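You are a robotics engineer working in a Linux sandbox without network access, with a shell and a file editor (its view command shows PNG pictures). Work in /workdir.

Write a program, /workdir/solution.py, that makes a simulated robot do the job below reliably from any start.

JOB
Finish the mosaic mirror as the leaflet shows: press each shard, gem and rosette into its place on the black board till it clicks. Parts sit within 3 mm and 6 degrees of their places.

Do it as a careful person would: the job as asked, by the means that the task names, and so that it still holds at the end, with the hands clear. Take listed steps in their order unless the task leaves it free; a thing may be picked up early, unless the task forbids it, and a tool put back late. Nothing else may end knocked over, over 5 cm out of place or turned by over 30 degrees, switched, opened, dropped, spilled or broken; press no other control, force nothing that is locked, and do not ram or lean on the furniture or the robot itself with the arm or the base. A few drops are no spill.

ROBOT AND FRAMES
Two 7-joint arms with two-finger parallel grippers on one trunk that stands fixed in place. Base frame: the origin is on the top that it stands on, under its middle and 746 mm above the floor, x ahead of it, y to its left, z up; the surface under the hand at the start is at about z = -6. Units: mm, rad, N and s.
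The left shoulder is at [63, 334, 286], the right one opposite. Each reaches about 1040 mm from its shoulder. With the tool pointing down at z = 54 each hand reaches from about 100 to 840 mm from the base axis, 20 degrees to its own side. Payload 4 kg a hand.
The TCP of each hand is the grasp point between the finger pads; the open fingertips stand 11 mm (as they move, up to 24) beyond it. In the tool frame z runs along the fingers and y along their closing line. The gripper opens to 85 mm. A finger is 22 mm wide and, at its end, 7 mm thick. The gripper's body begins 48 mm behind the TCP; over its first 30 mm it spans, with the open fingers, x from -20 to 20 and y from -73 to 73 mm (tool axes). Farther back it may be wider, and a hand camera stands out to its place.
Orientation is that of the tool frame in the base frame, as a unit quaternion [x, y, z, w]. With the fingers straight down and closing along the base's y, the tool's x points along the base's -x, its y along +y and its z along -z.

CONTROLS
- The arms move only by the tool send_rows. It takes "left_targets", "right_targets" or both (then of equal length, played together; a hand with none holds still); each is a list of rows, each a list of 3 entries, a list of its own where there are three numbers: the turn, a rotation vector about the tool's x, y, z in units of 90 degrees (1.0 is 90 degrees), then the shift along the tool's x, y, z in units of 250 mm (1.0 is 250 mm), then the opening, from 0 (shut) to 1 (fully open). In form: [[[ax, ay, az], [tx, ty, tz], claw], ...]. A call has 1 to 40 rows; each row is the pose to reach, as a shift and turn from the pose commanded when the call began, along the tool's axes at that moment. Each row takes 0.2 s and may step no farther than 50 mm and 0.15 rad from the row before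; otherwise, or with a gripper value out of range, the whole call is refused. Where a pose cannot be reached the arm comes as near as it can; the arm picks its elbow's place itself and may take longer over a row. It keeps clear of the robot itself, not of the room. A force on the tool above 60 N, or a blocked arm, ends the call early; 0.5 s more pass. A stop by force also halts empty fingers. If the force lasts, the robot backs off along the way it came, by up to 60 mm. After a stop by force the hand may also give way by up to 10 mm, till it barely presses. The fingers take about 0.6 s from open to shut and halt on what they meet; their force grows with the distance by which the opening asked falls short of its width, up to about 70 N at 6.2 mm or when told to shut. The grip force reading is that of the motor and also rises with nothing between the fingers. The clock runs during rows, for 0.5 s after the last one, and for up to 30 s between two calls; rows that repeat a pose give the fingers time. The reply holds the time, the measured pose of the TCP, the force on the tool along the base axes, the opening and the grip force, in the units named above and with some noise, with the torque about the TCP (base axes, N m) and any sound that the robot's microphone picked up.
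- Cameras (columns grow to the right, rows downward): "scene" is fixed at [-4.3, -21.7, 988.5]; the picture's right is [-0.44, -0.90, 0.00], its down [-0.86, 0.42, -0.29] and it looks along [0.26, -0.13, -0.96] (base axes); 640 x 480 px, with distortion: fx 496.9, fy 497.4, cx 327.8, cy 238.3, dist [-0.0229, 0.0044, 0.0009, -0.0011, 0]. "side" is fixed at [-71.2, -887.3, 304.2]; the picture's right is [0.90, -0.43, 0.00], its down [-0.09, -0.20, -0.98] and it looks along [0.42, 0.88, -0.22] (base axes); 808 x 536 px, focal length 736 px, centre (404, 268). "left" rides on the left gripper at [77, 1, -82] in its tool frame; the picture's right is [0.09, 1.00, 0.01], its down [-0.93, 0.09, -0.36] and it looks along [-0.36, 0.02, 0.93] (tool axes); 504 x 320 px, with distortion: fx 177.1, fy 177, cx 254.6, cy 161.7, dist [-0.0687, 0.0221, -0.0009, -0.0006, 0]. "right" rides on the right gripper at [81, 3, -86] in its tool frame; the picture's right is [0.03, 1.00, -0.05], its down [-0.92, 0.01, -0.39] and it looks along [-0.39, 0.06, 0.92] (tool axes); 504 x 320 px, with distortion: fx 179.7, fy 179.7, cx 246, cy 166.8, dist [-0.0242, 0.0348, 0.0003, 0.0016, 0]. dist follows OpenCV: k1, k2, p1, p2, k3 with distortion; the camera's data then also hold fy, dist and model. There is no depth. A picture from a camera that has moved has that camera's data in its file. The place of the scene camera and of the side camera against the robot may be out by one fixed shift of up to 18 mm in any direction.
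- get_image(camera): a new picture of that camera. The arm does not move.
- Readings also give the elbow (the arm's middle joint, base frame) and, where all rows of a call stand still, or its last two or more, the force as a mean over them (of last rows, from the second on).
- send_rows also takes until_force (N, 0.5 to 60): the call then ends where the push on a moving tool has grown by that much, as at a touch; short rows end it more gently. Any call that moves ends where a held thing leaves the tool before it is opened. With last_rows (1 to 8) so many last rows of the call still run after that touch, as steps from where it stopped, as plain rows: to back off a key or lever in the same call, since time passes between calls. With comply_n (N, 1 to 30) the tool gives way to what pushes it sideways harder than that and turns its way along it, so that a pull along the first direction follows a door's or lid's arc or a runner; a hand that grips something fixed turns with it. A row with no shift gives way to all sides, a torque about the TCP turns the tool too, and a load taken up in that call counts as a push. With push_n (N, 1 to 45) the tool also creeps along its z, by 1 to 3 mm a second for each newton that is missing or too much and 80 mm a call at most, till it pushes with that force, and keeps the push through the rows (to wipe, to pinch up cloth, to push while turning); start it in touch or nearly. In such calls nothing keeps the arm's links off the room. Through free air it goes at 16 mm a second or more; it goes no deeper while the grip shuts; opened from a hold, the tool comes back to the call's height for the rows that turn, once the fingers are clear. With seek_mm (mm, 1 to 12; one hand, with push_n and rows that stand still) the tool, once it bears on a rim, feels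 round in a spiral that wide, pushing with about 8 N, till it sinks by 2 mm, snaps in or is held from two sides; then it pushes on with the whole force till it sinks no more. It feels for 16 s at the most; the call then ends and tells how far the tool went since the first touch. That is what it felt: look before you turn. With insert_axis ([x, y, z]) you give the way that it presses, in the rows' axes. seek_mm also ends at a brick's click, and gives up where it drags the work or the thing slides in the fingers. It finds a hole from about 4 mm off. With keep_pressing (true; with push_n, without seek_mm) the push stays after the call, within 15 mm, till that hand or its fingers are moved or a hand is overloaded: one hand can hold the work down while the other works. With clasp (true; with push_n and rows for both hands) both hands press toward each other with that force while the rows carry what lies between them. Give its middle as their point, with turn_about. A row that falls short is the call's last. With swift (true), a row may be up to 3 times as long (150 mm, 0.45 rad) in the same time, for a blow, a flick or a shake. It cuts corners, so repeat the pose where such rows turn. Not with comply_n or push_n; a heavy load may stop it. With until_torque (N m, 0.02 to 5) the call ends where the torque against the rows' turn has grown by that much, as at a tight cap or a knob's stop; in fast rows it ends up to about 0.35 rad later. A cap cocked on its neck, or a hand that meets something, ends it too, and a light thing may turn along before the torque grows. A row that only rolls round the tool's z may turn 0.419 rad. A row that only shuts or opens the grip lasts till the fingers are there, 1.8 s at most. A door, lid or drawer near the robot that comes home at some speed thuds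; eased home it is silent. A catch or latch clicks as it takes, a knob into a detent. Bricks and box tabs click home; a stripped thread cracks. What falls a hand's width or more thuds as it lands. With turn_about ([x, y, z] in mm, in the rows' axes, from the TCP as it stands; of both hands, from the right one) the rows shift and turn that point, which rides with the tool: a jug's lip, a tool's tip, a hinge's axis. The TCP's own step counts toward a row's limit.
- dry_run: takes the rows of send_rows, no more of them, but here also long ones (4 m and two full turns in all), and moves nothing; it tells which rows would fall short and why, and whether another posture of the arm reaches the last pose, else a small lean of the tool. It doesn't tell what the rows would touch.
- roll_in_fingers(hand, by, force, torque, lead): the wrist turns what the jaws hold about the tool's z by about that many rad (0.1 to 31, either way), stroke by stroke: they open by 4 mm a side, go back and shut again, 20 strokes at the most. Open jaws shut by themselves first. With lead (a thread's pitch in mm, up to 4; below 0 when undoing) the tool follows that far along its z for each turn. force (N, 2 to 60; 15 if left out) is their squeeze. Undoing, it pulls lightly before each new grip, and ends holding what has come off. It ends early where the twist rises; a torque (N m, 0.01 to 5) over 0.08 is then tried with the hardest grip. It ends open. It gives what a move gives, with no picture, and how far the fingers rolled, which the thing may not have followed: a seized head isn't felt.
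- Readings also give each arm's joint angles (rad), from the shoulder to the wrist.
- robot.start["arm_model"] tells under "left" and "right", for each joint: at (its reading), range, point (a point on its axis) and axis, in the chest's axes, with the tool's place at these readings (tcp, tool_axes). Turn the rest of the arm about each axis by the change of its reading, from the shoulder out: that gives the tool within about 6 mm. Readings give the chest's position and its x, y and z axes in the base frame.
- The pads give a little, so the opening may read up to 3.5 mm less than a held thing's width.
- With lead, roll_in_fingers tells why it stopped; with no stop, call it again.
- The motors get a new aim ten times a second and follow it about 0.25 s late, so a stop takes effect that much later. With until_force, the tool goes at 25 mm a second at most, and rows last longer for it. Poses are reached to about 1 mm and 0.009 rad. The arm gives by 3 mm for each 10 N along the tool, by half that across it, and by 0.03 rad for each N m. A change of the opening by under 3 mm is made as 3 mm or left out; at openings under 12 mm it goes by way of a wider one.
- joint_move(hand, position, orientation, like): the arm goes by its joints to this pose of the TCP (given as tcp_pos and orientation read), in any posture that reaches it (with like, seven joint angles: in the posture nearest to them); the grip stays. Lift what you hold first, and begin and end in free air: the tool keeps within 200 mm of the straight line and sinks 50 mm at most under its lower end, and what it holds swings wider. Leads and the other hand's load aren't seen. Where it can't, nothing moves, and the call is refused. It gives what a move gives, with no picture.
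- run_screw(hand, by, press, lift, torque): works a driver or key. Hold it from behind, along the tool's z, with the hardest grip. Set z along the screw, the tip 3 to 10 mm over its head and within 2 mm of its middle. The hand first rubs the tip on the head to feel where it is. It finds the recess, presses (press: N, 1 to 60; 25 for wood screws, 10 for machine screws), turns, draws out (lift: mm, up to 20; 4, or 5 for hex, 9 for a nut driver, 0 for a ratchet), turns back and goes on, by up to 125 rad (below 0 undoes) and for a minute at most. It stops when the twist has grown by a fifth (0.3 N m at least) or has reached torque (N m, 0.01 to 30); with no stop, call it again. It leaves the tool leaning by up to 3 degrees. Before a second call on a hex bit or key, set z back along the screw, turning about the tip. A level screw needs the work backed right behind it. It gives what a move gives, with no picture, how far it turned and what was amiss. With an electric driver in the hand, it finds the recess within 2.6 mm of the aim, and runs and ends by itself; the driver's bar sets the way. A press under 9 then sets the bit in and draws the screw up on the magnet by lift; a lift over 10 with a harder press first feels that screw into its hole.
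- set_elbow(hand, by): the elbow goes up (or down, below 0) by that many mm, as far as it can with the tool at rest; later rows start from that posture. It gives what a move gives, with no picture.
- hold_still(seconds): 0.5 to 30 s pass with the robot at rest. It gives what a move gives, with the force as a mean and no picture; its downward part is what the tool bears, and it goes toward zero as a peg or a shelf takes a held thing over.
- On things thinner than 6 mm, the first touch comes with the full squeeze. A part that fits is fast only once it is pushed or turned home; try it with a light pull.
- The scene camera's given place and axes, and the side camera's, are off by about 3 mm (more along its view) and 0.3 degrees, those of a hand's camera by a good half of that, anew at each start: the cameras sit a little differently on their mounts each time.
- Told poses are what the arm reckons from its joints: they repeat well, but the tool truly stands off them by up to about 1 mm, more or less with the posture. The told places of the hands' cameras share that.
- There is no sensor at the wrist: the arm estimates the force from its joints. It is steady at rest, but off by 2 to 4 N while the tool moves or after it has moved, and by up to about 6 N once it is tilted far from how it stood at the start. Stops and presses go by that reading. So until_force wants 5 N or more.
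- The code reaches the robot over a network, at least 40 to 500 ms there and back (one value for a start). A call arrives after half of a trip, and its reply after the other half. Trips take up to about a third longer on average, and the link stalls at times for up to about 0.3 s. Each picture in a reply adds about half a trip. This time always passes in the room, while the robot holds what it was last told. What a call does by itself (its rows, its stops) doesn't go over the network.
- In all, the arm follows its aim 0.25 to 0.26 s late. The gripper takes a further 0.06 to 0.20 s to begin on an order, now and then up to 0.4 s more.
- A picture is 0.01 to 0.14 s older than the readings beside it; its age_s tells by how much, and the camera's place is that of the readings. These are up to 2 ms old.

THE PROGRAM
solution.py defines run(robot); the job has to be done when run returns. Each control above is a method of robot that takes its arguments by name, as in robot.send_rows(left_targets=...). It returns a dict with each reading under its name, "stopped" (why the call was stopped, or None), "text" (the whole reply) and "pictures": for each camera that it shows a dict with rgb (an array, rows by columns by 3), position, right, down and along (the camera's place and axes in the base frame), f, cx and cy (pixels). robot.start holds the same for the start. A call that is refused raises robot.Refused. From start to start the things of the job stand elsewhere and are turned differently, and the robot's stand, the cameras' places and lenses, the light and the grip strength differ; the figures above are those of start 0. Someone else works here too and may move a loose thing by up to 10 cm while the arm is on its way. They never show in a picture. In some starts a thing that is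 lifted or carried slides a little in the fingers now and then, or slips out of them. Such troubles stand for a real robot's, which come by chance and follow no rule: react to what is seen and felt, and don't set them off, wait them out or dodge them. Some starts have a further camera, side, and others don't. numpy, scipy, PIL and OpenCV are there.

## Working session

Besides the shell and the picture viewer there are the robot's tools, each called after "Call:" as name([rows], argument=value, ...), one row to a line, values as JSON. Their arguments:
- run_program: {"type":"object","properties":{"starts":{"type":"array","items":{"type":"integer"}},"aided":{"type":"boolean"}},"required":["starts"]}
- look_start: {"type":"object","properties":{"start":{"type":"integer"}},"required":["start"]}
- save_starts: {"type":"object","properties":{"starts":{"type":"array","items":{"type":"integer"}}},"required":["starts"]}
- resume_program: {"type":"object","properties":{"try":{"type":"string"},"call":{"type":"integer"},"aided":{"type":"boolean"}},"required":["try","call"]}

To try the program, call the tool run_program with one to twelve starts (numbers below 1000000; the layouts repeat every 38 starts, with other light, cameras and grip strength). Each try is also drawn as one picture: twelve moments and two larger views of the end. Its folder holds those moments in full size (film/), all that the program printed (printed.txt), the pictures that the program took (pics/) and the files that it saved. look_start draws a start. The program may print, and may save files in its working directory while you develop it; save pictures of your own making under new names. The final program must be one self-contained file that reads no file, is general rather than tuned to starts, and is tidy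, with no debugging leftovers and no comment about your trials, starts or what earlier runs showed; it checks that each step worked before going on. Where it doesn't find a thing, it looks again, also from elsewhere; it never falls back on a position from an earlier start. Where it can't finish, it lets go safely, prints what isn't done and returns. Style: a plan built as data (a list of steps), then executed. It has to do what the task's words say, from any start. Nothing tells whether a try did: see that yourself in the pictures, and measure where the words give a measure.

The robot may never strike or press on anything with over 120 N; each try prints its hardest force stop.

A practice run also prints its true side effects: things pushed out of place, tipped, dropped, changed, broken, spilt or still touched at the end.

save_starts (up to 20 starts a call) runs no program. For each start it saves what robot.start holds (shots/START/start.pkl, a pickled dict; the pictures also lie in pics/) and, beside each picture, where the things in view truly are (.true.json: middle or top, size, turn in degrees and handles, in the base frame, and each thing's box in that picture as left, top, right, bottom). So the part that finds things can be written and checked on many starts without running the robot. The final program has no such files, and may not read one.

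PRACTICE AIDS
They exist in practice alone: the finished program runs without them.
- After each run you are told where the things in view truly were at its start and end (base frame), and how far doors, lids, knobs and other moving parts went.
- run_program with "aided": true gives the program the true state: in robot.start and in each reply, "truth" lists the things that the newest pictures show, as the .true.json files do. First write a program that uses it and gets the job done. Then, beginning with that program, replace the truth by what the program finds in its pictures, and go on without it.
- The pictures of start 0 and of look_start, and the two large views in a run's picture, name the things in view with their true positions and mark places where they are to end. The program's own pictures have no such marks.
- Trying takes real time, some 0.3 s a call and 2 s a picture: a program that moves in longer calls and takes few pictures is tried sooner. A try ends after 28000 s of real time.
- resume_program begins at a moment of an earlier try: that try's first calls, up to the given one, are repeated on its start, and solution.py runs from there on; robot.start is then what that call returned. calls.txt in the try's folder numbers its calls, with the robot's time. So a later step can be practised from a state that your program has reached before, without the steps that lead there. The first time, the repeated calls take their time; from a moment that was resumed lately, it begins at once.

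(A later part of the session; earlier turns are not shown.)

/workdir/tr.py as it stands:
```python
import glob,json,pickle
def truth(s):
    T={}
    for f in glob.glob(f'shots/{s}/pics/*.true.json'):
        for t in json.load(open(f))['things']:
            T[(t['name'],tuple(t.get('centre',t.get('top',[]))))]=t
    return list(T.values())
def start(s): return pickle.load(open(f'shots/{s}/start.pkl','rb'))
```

View /workdir/v/e0.png

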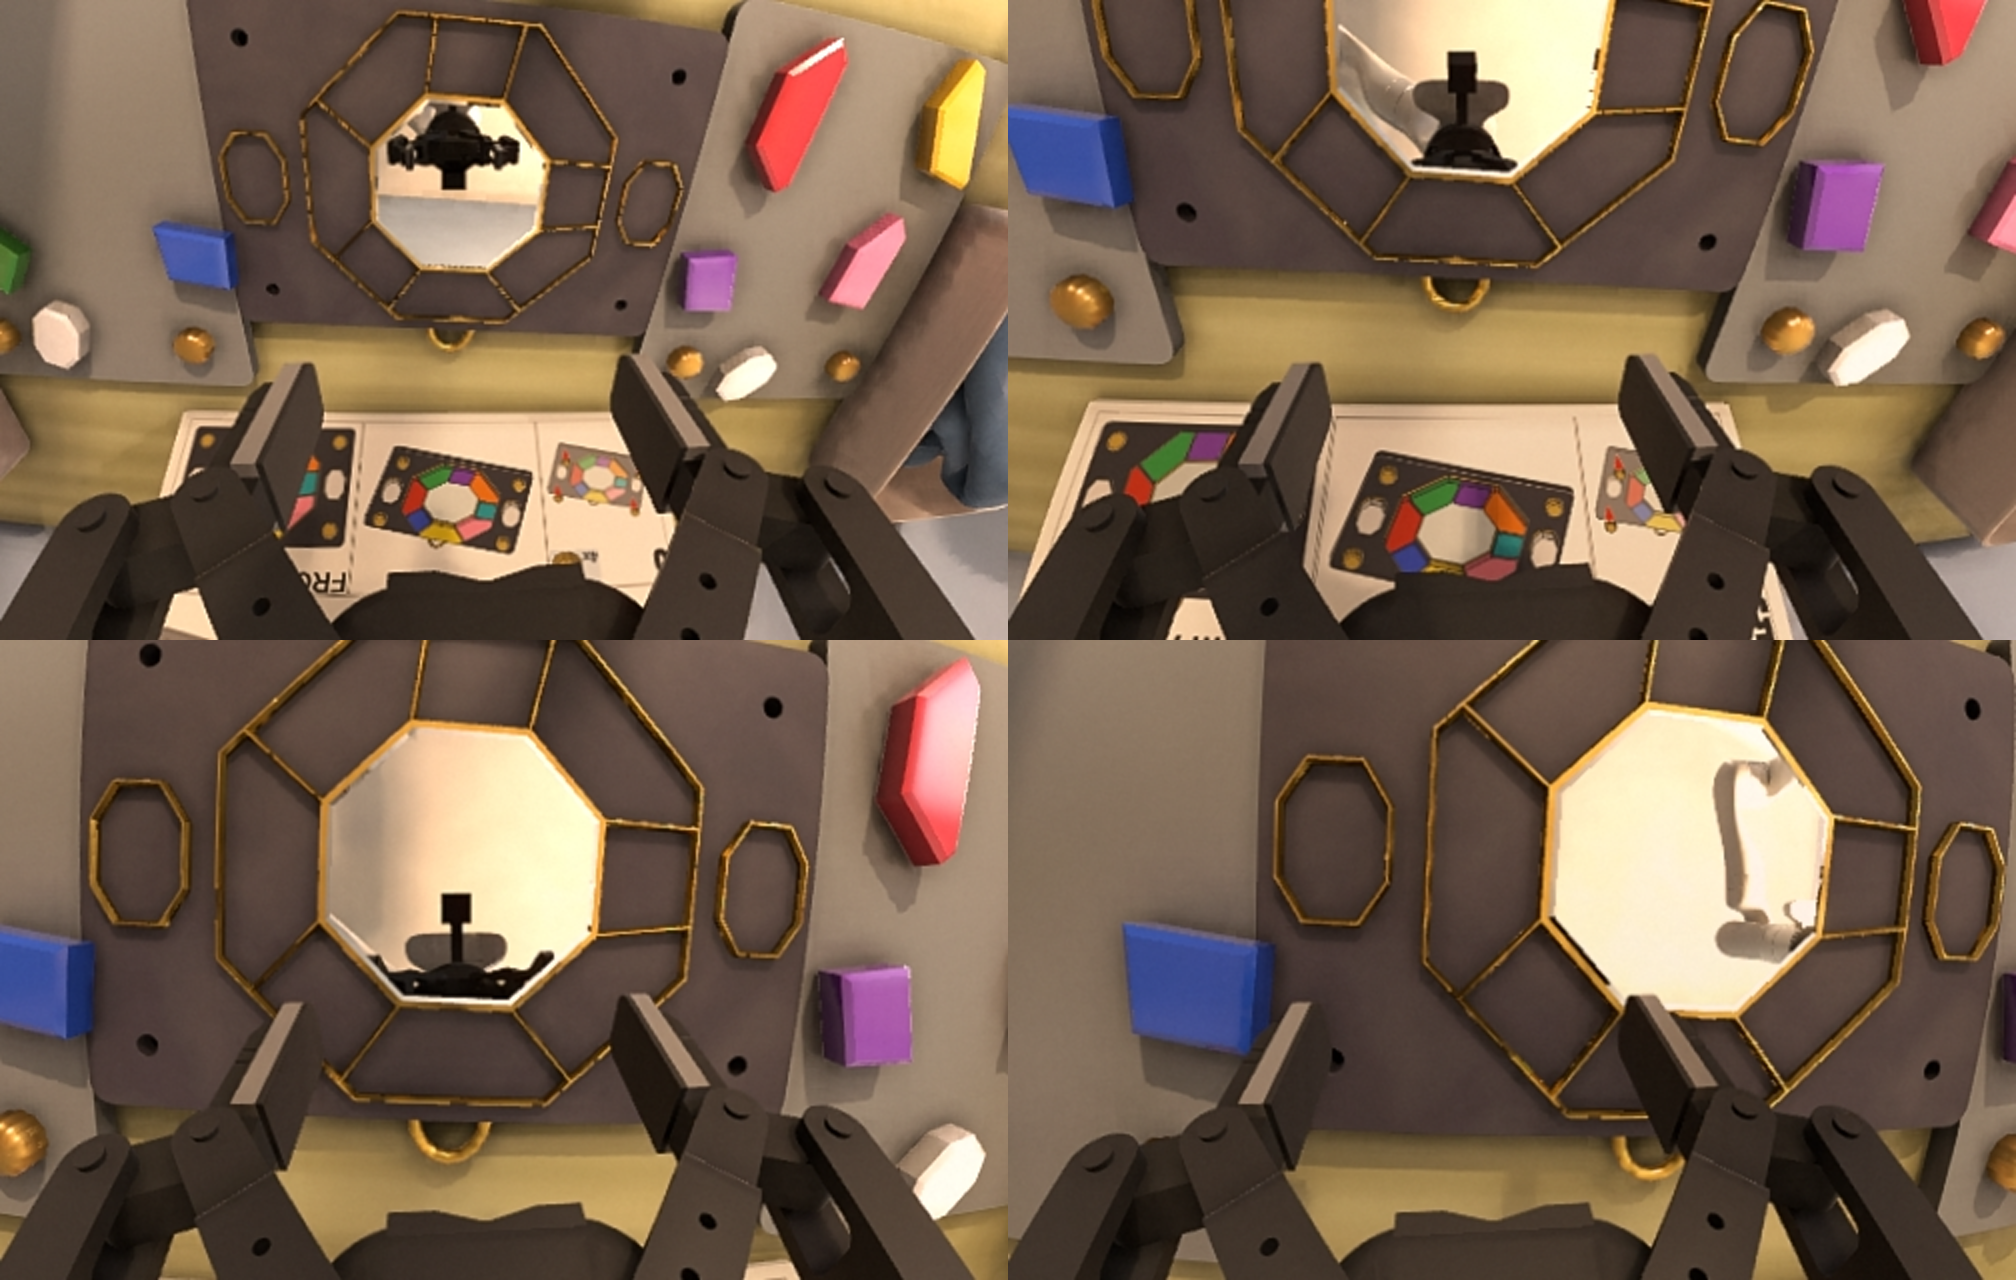

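View /workdir/v/e2.png

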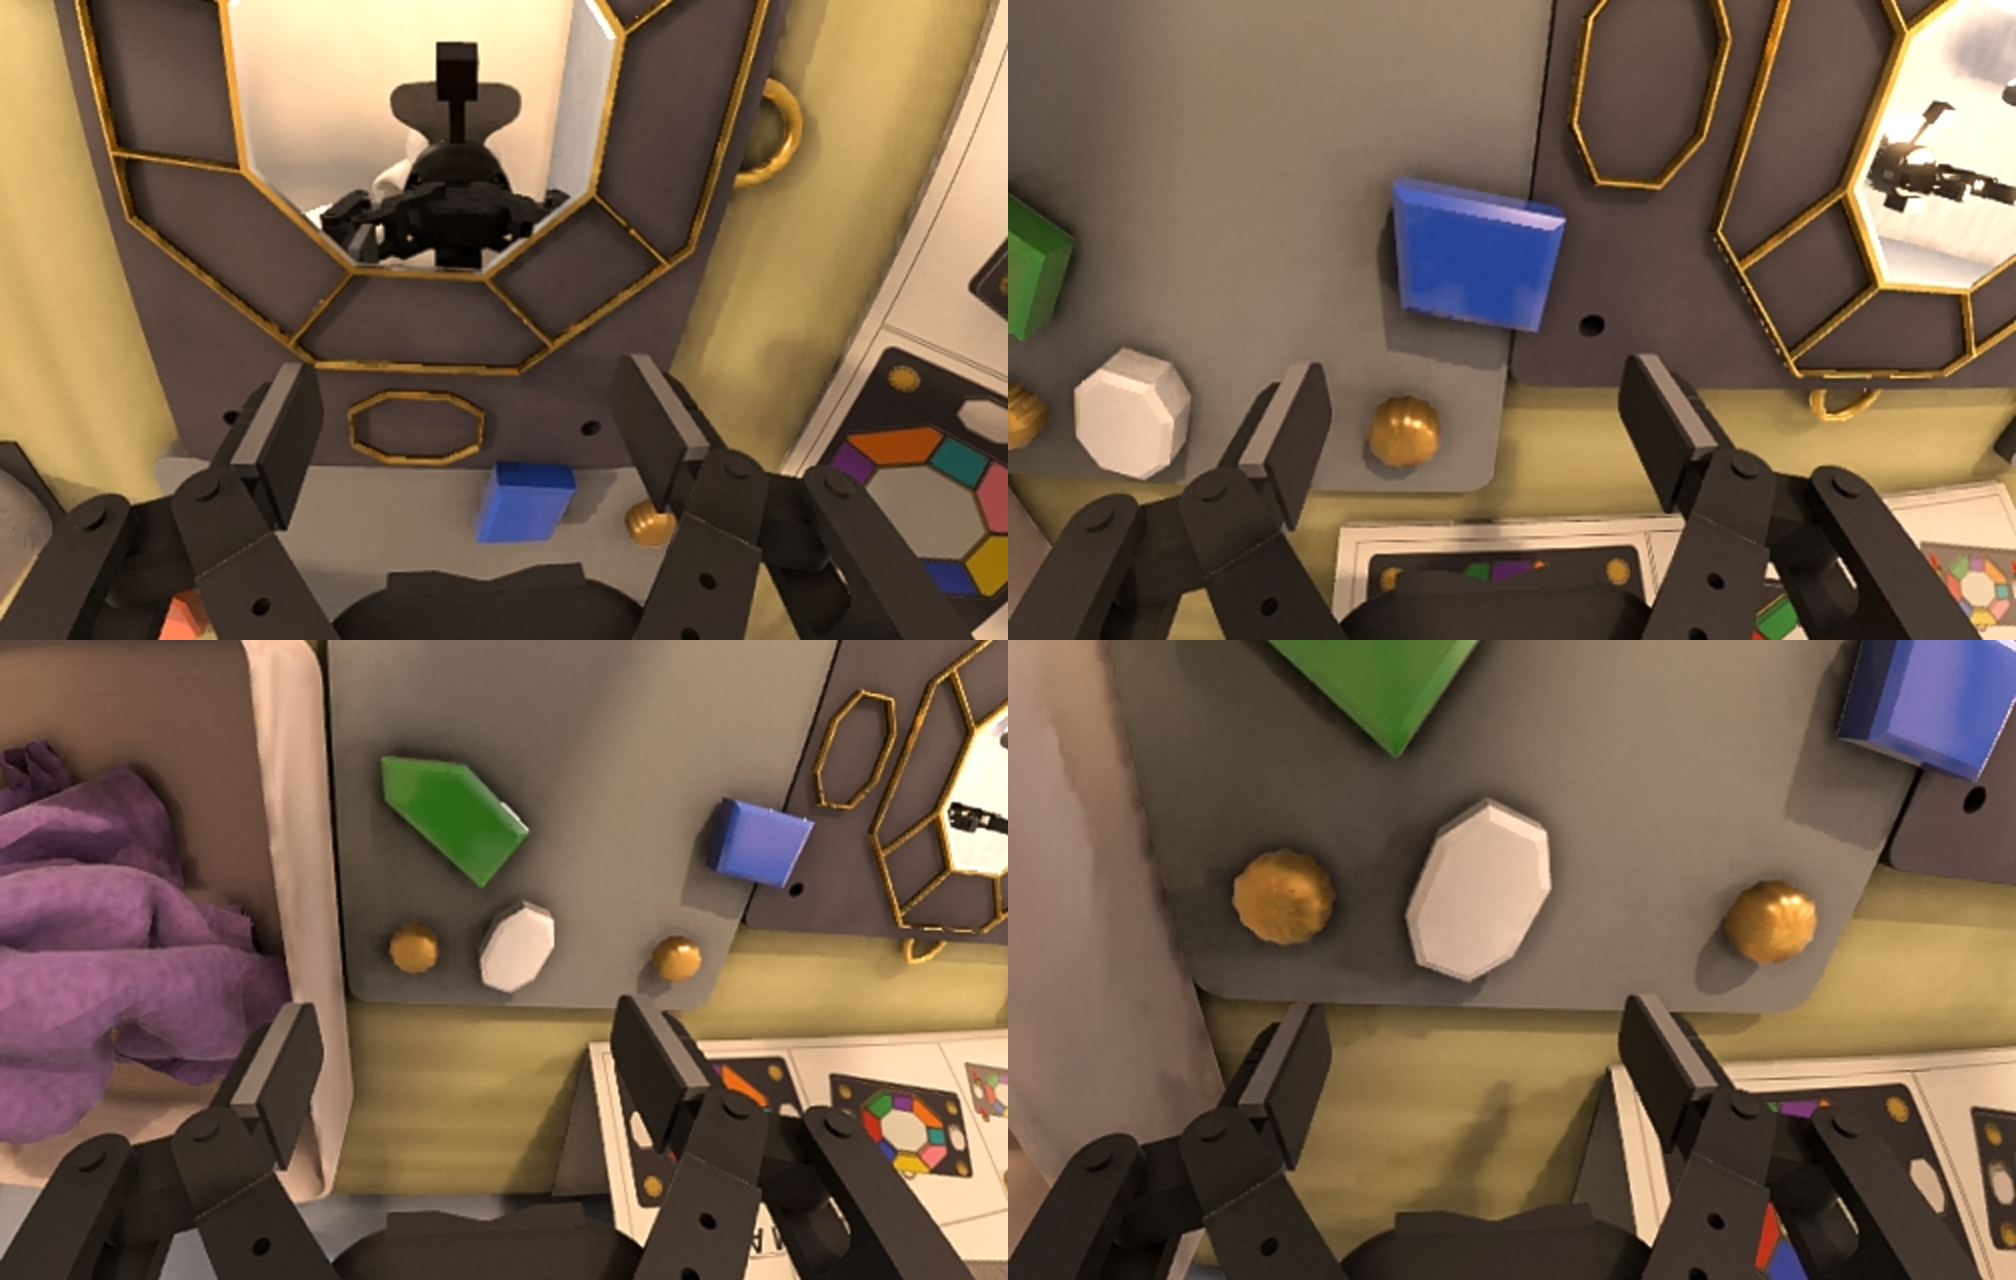

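View /workdir/v/e3.png

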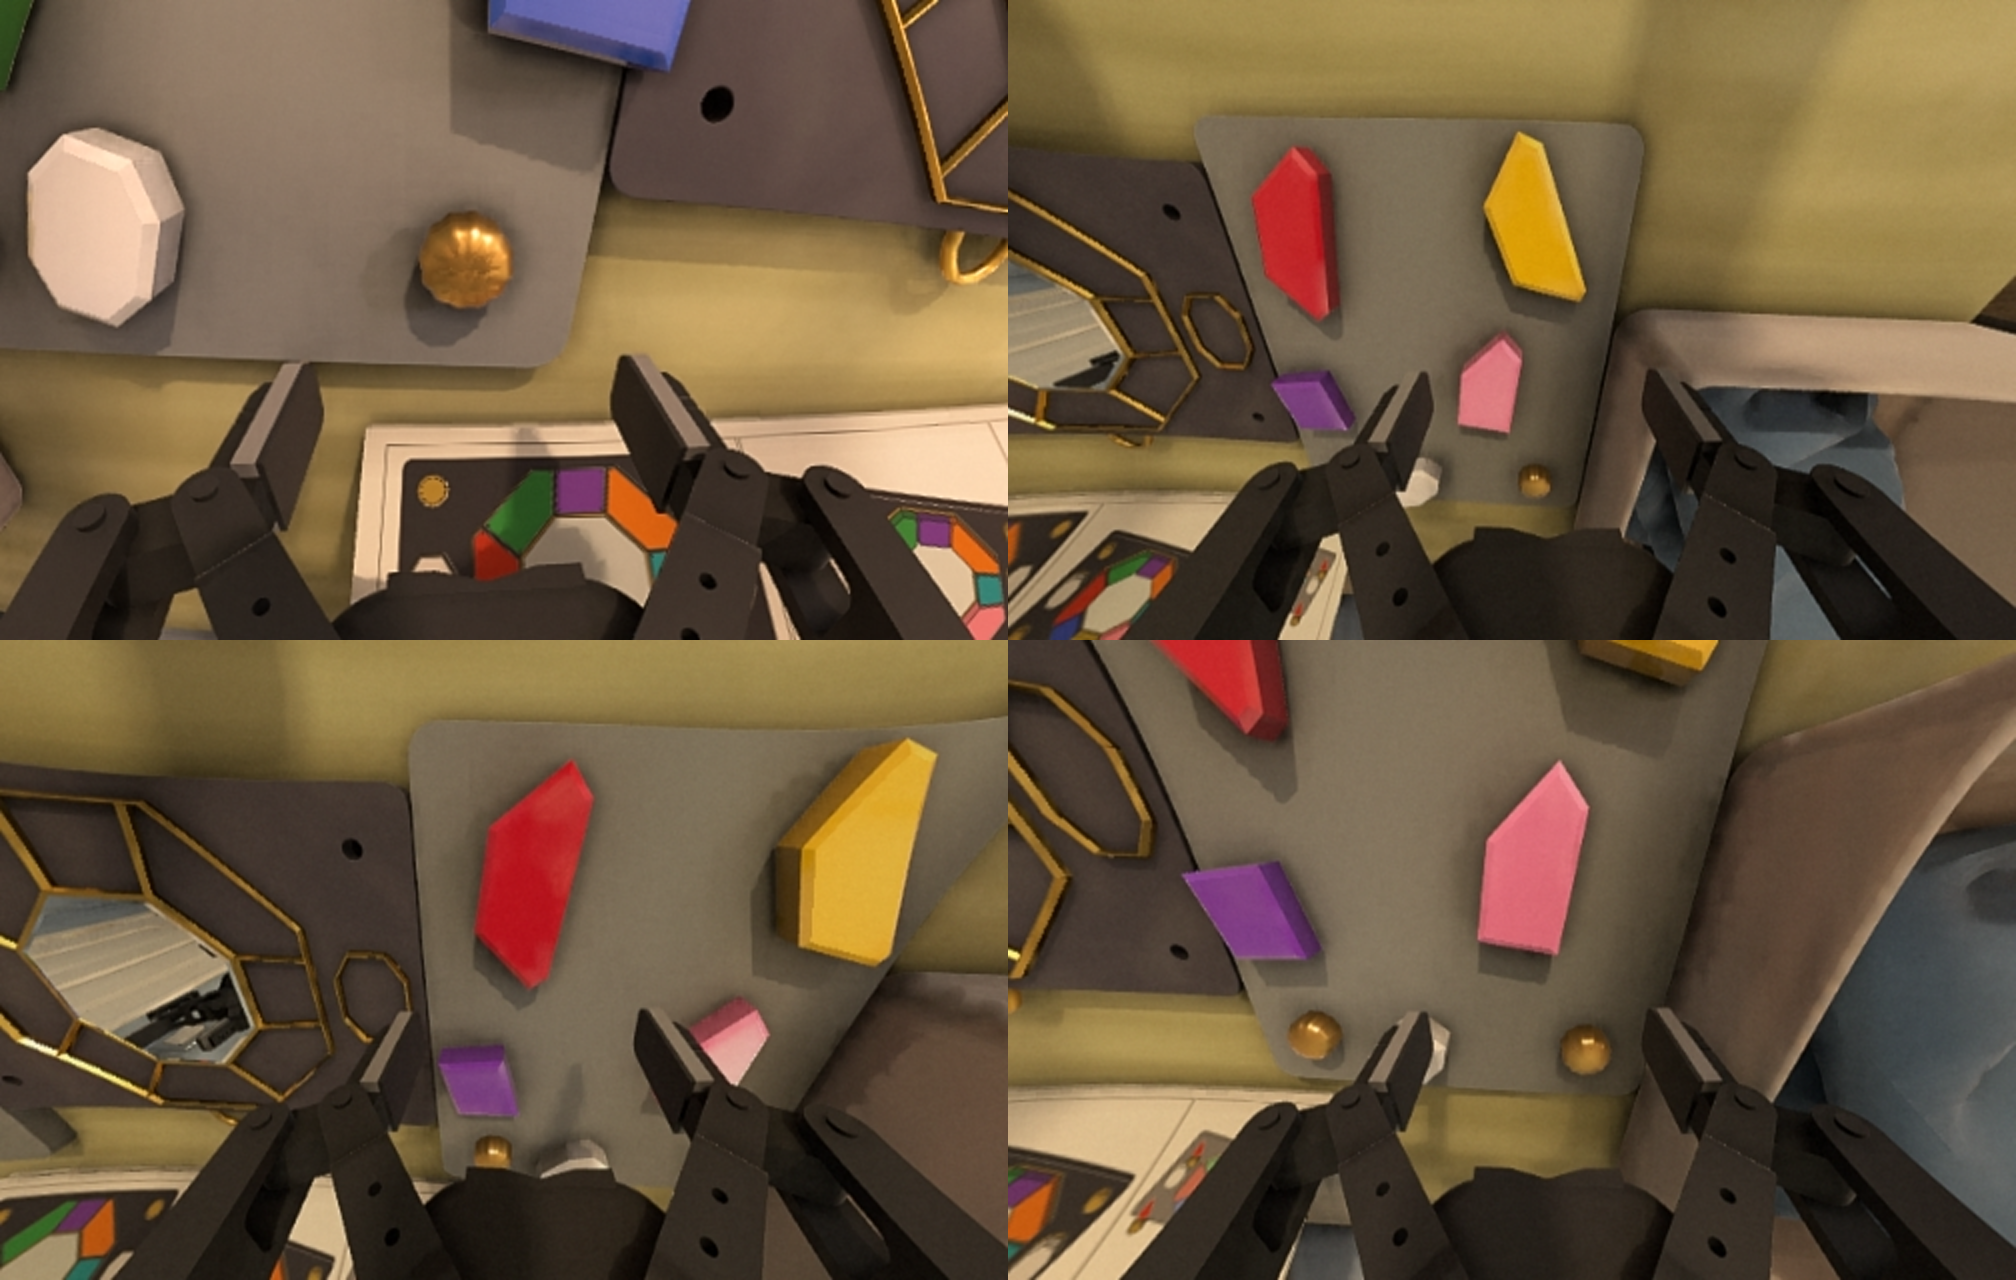

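```bash
cd /workdir && mkdir -p src && cat > cam.py <<'E'
import numpy as np, cv2
class Cam:
    def __init__(s,p):
        s.rgb=p['rgb']; s.p=np.array(p['position'],float)
        R=np.array([p['right'],p['down'],p['along']],float).T
        u,_,v=np.linalg.svd(R); s.R=u@v
        s.f=np.array([p['f'],p.get('fy',p['f'])]); s.c=np.array([p['cx'],p['cy']]); s.d=np.array(p.get('dist',np.zeros(5)),float)
    def project(s,X):
        q=(X-s.p)@s.R
        x=q[...,0]/q[...,2]; y=q[...,1]/q[...,2]; r=x*x+y*y
        k1,k2,p1,p2,k3=s.d; g=1+r*(k1+r*(k2+r*k3))
        return np.stack([x*g+2*p1*x*y+p2*(r+2*x*x),y*g+p1*(r+2*y*y)+2*p2*x*y],-1)*s.f+s.c
    def ortho(s,c,yaw,w,h,res):
        u,v=np.meshgrid((np.arange(int(w/res))+.5)*res-w/2,h/2-(np.arange(int(h/res))+.5)*res)
        X=np.stack([c[0]+u*np.cos(yaw)-v*np.sin(yaw),c[1]+u*np.sin(yaw)+v*np.cos(yaw),c[2]+0*u],-1)
        m=s.project(X).astype(np.float32)
        return cv2.remap(s.rgb,m[...,0],m[...,1],cv2.INTER_CUBIC)
E
python3 -c "
import pickle,cv2,numpy as np
from cam import *
from tr import *
from scipy.spatial.transform import Rotation as Rot
L=pickle.load(open('runs/003_start3/log.pkl','rb'))
c=Cam(L[0]['pictures']['right'])
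im=c.ortho([347,-131,16],np.radians(-94),340,260,.2)[:,:,::-1].copy()
for x in range(-160,161,20):
  for y in range(-120,121,20):
    cv2.drawMarker(im,(int((x+170)*5),int((130-y)*5)),(255,255,0),0,6)
cv2.imwrite('v/o.png',im)
print(L[0]['truth'][:2]); print(L[0].keys())
for s in range(0,40,2):
  d=start(s); o=[]
  for h in('left','right'):
    R=Rot.from_quat(d[h+'_orientation']).as_matrix(); p=d['pictures'][h]
    o+=[(R.T@(p['position']-d[h+'_tcp_pos'])).round(0),(R.T@p['along']).round(2),p['f'],p['rgb'].shape[:2],p['model']]
  print(s,*o)
"
```

```text
[{'name': 'black mirror board', 'centre': [347.0, -131.0, 9.0], 'size': [312.0, 236.0, 20.0], 'yaw': -94.0, 'tilt': 0, 'foot_top_z': [-1.0, 19.0]}, {'name': 'blue shard', 'centre': [374.0, -306.0, 21.0], 'size': [55.0, 61.0, 16.0], 'yaw': 124.0, 'tilt': 3, 'foot_top_z': [11.0, 32.0]}]
dict_keys(['stopped', 'text', 'taken', 'truth', 'pictures'])
0 [ 78.   1. -81.] [-0.36  0.02  0.93] 177.1 (320, 504) radial [ 80.   3. -86.] [-0.39  0.06  0.92] 179.7 (320, 504) radial
2 [ 73.   3. -80.] [-0.5   0.01  0.87] 203.1 (320, 504) radial [ 72.   3. -82.] [-0.43 -0.06  0.9 ] 177.5 (320, 504) radial
4 [ 81.   1. -81.] [-0.4  -0.03  0.92] 189.4 (320, 504) radial [ 79.  -2. -88.] [-0.36 -0.04  0.93] 167.0 (320, 504) radial
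6 [ 77.  -6. -80.] [-0.36 -0.01  0.93] 158.6 (320, 504) radial [ 76.  -6. -81.] [-0.37 -0.03  0.93] 161.7 (320, 504) radial
8 [ 80.   5. -86.] [-0.43 -0.05  0.9 ] 174.5 (320, 504) radial [ 77.  -4. -87.] [-0.39  0.04  0.92] 167.3 (320, 504) radial
10 [ 82.  -6. -86.] [-0.5   0.03  0.87] 185.3 (320, 504) radial [ 78.   3. -81.] [-0.42  0.04  0.91] 169.9 (320, 504) radial
12 [ 77.  -4. -80.] [-0.45  0.06  0.89] 164.8 (320, 504) radial [ 82.  -1. -84.] [-0.44 -0.05  0.9 ] 168.2 (320, 504) radial
14 [ 82.  -1. -83.] [-0.39  0.03  0.92] 218.1 (320, 504) radial [ 77.   5. -87.] [-0.46  0.03  0.89] 151.4 (320, 504) radial
16 [ 79.  -5. -85.] [-0.41  0.04  0.91] 175.6 (320, 504) radial [ 81.  -5. -86.] [-0.46 -0.04  0.89] 189.9 (320, 504) radial
18 [ 81.  -4. -81.] [-0.38 -0.05  0.92] 162.8 (320, 504) radial [ 81.  -4. -85.] [-0.45 -0.05  0.89] 225.3 (320, 504) radial
20 [ 75.  -3. -82.] [-0.49  0.05  0.87] 169.2 (320, 504) radial [ 72.   2. -83.] [-0.5   0.01  0.86] 171.9 (320, 504) radial
22 [ 85.   0. -85.] [-0.39 -0.03  0.92] 161.8 (320, 504) radial [ 73.   0. -81.] [-0.35  0.04  0.94] 149.3 (320, 504) radial
24 [ 77.  -0. -84.] [-0.43 -0.07  0.9 ] 199.2 (320, 504) radial [ 76.   0. -87.] [-0.48  0.04  0.88] 180.3 (320, 504) radial
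26 [ 82.   4. -85.] [-0.4   0.02  0.92] 151.6 (320, 504) radial [ 81.  -1. -85.] [-0.51 -0.04  0.86] 163.0 (320, 504) radial
28 [ 77.  -5. -80.] [-0.39 -0.04  0.92] 220.9 (320, 504) radial [ 77.   6. -83.] [-0.39 -0.02  0.92] 224.6 (320, 504) radial
30 [ 75.  -6. -81.] [-0.4  -0.01  0.91] 178.1 (320, 504) radial [ 81.   5. -83.] [-0.43  0.02  0.9 ] 159.9 (320, 504) radial
32 [ 78.   4. -79.] [-0.41  0.04  0.91] 175.9 (320, 504) radial [ 77.  -6. -84.] [-0.48 -0.05  0.88] 154.8 (320, 504) radial
34 [ 83.  -6. -86.] [-0.46  0.03  0.89] 160.1 (320, 504) radial [ 81.  -1. -83.] [-0.38 -0.06  0.92] 180.3 (320, 504) radial
36 [ 75.   5. -80.] [-0.5  -0.02  0.87] 189.3 (320, 504) radial [ 73.  -4. -81.] [-0.4  -0.04  0.92] 155.3 (320, 504) radial
38 [ 79.  -6. -80.] [-0.4  -0.04  0.91] 161.4 (320, 504) radial [ 79.  -4. -87.] [-0.39 -0.02  0.92] 215.1 (320, 504) radial
```

View /workdir/v/o.png

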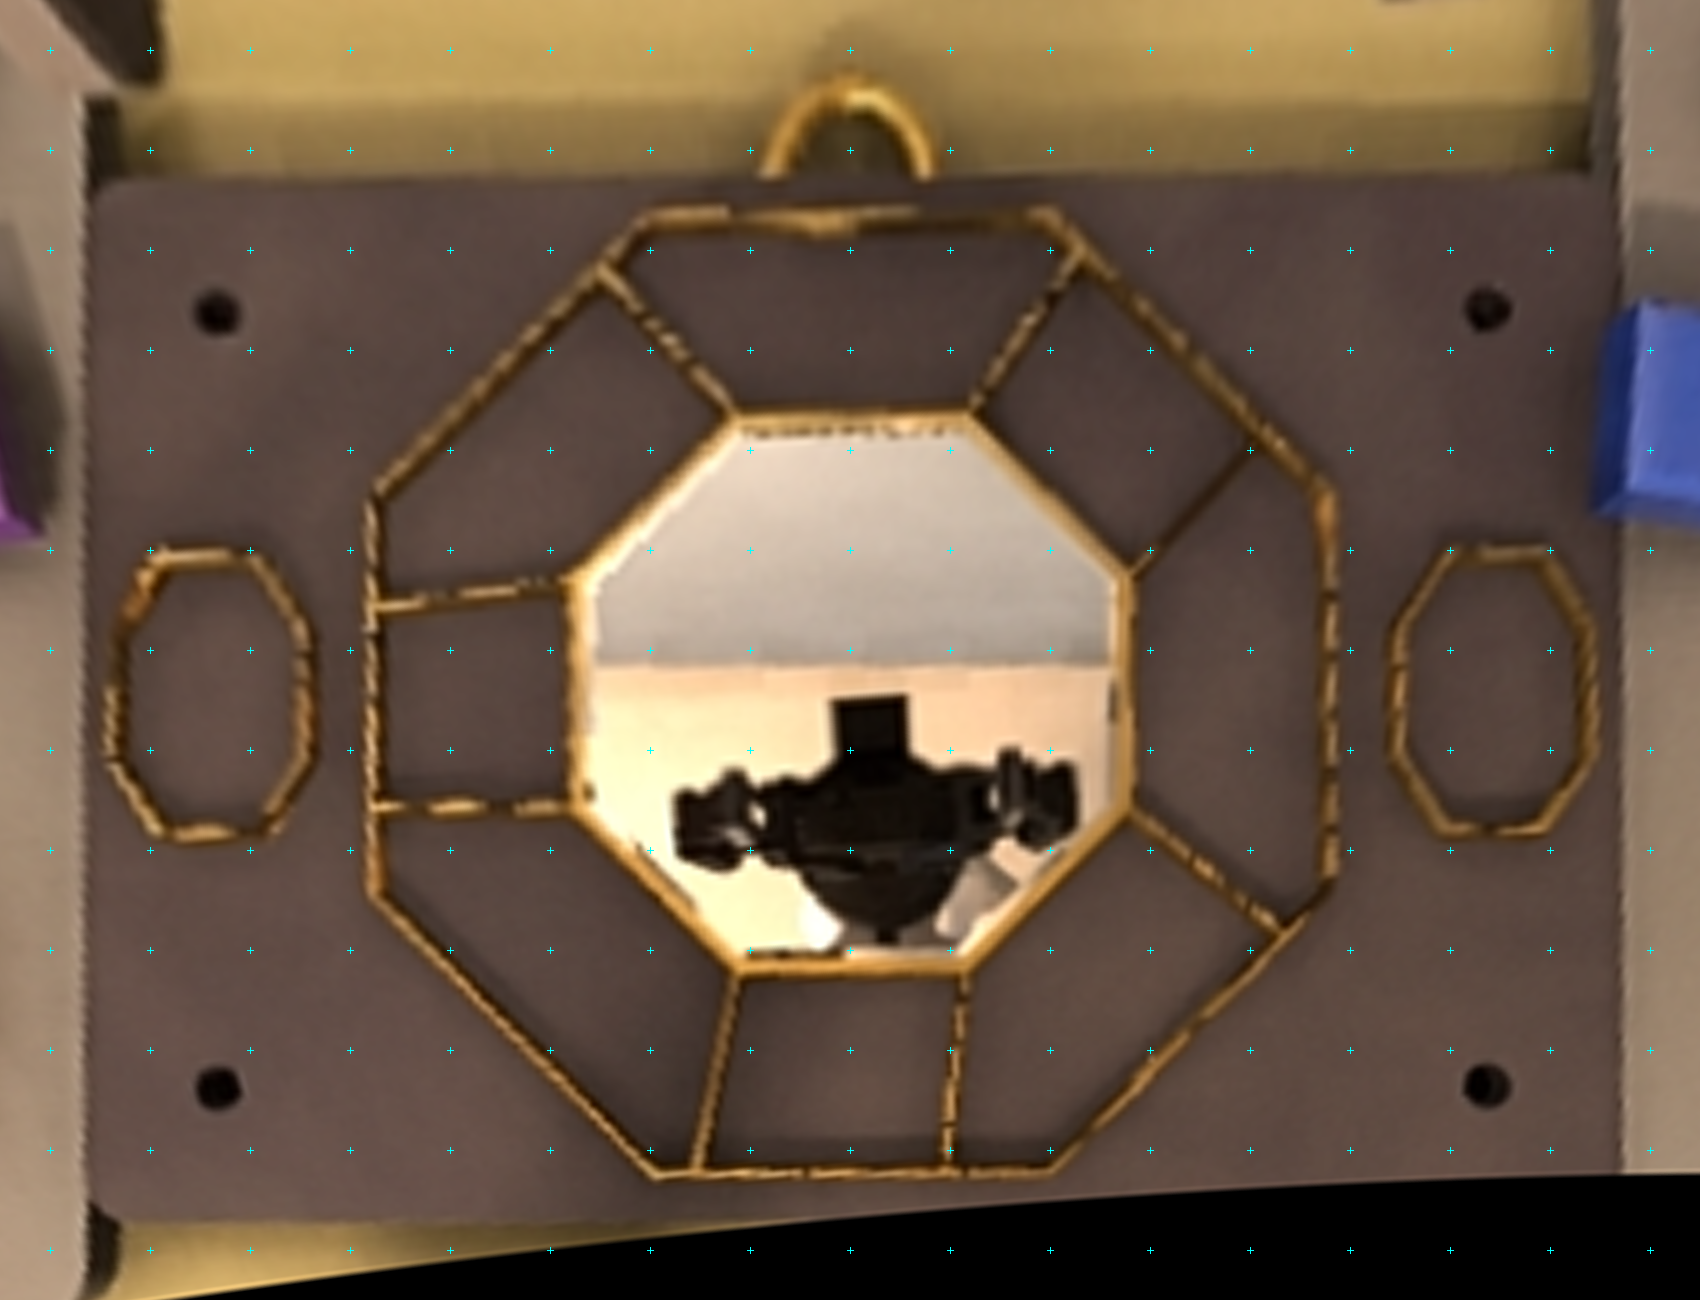

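```bash
cd /workdir && cat > ba.py <<'E'
import pickle,cv2,numpy as np,copy
from cam import *
from scipy.optimize import least_squares
from scipy.spatial.transform import Rotation as Rot
from scipy import ndimage as ni
L=pickle.load(open('runs/003_start3/log.pkl','rb'))
cams=[(h,Cam(r['pictures'][h])) for r in L for h in r['pictures'] if h!='scene']
def Rz(a): return Rot.from_euler('z',a).as_matrix()
H=np.array([[sx*129,sy*79-10,0] for sx in(-1,1) for sy in(-1,1)])@Rz(np.radians(-94)).T+[347,-131,14]
obs=[]
for i,(h,c) in enumerate(cams):
    g=c.rgb.astype(float).mean(2)
    for j,X in enumerate(H):
        if ((X-c.p)@c.R)[2]<30: continue
        u=c.project(X)
        if not(12<u[0]<492 and 12<u[1]<308): continue
        x,y=np.round(u).astype(int); w=g[y-11:y+12,x-11:x+12]
        bg=np.median(w); m=ni.gaussian_filter(w,1).min()
        if m>.5*bg: continue
        lab,n=ni.label(w<(bg+m)/2); k=lab.flat[np.argmin(ni.gaussian_filter(w,1))]; M=lab==k
        if M[0].any() or M[-1].any() or M[:,0].any() or M[:,-1].any(): continue
        W=ni.binary_dilation(M,iterations=2)*np.clip((bg*.9-w)/(bg*.9-m*1.3),0,1)
        cy,cx=ni.center_of_mass(W); obs.append((i,j,np.array([x-11+cx,y-11+cy])))
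def corr(c,m):
    c=copy.copy(c); c.p=c.p+c.R@m[:3]; c.R=c.R@Rot.from_rotvec(m[3:]).as_matrix(); return c
def res(x,pr=1):
    Hh=np.array([[sx*x[4],sy*x[5],0] for sx in(-1,1) for sy in(-1,1)])@Rz(x[3]).T+x[:3]
    r=[]
    for i,j,u in obs:
        h,c=cams[i]; m=x[6:12] if h=='right' else x[12:18]
        r+=list((corr(c,m).project(Hh[j])+x[18:20]-u)/.25)
    return np.r_[r,x[6:18]/np.array([1.5]*3+[.003]*3+[1.5]*3+[.003]*3),x[18:20]/1]
s=least_squares(res,np.r_[337,-131,14,np.radians(-94),129,79,np.zeros(14)],loss='soft_l1')
x=s.x
CC=[corr(c,x[6:12] if h=='right' else x[12:18]) for h,c in cams]
for c in CC: c.c=c.c+x[18:20]
if __name__=='__main__':
    np.set_printoptions(precision=3,suppress=True)
    print(x,np.degrees(x[3]));print(np.sqrt(np.diag(np.linalg.inv(s.jac.T@s.jac))))
    for o,r in zip(obs,s.fun.reshape(-1,2)): print(o,r*.25)
E
python3 ba.py
```

```text
[ 334.562 -129.582   13.726   -1.64   128.708   78.624   -0.199   -1.841
   -2.657    0.003   -0.       0.      -0.467   -0.952   -5.646    0.002
    0.001    0.003   -1.057   -0.428] -93.94971607584894
[0.218 0.23  0.395 0.001 0.078 0.06  0.321 0.326 0.37  0.001 0.001 0.001
 0.493 0.635 0.648 0.003 0.002 0.002 0.415 0.467]
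(0, 0, array([339.008,  38.067])) [0.199 0.06 ]
(0, 1, array([310.071, 152.01 ])) [-0.041  0.107]
(0, 2, array([119.347,  18.331])) [ 0.076 -0.25 ]
(0, 3, array([135.98 , 144.119])) [ 0.038 -0.18 ]
(1, 1, array([349.476, 120.636])) [-0.208  0.192]
(1, 3, array([ 88.738, 105.429])) [0.213 0.049]
(2, 0, array([386.031,  33.325])) [-0.073  0.187]
(2, 1, array([368.253, 212.316])) [-0.1    0.033]
(2, 3, array([ 73.605, 201.519])) [0.054 0.057]
(3, 0, array([481.852,  34.185])) [-0.024 -0.107]
(3, 1, array([461.61 , 214.425])) [ 0.01  -0.111]
(3, 3, array([164.033, 208.816])) [-2.599  0.219]
(4, 0, array([305.416,  15.333])) [ 0.025 -0.095]
(4, 1, array([289.364, 227.009])) [-0.094 -0.054]
(5, 0, array([404.423,  74.738])) [ 0.142 -0.032]
(5, 2, array([57.713, 48.37 ])) [-0.351 -0.061]
(6, 1, array([389.449, 160.672])) [ 0.199 -0.001]
(6, 3, array([ 49.244, 143.081])) [0.162 0.245]
(8, 2, array([115.592, 208.669])) [0.248 0.129]
(8, 3, array([294.568, 213.64 ])) [-0.722 -0.367]
(9, 3, array([291.785, 162.101])) [ 0.096 -0.061]
(10, 3, array([397.686, 124.394])) [0.154 0.509]
(11, 3, array([482.876,  79.387])) [-0.308  0.013]
(12, 3, array([358.225,  51.546])) [ 0.087 -0.288]
(13, 0, array([ 81.271, 105.514])) [0.062 0.008]
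(13, 1, array([124.719, 208.044])) [-0.106 -0.159]
(14, 0, array([175.862, 104.002])) [0.173 0.06 ]
(15, 1, array([ 85.199, 155.458])) [ 0.007 -0.033]
(16, 1, array([200.935, 144.436])) [0.061 0.263]
(18, 1, array([178.989,  54.695])) [-0.251 -0.154]
```

```bash
cd /workdir && sed -i 's|x\[18:20\]/1\]|(x[18:20]+.5)/.01]|' ba.py && python3 -c "
from ba import *
print(x.round(3))
a=cams[9][1].rgb[0:200,170:470]; b=cams[12][1].rgb[0:200,0:300]; c=cams[8][1].rgb[50:250,40:340]; d=cams[16][1].rgb[0:200,130:430]
im=np.vstack([np.hstack([a,b]),np.hstack([c,d])])
cv2.imwrite('v/o.png',cv2.resize(im[:,:,::-1],None,fx=3,fy=3,interpolation=cv2.INTER_NEAREST))
"
```

```text
[ 3.34585e+02 -1.29583e+02  1.38040e+01 -1.64000e+00  1.28671e+02
  7.86180e+01  2.50000e-02 -1.89100e+00 -2.68600e+00  3.00000e-03
  1.00000e-03  1.00000e-03 -1.04000e-01 -8.45000e-01 -5.73500e+00
  3.00000e-03  2.00000e-03  3.00000e-03 -5.00000e-01 -5.00000e-01]
```

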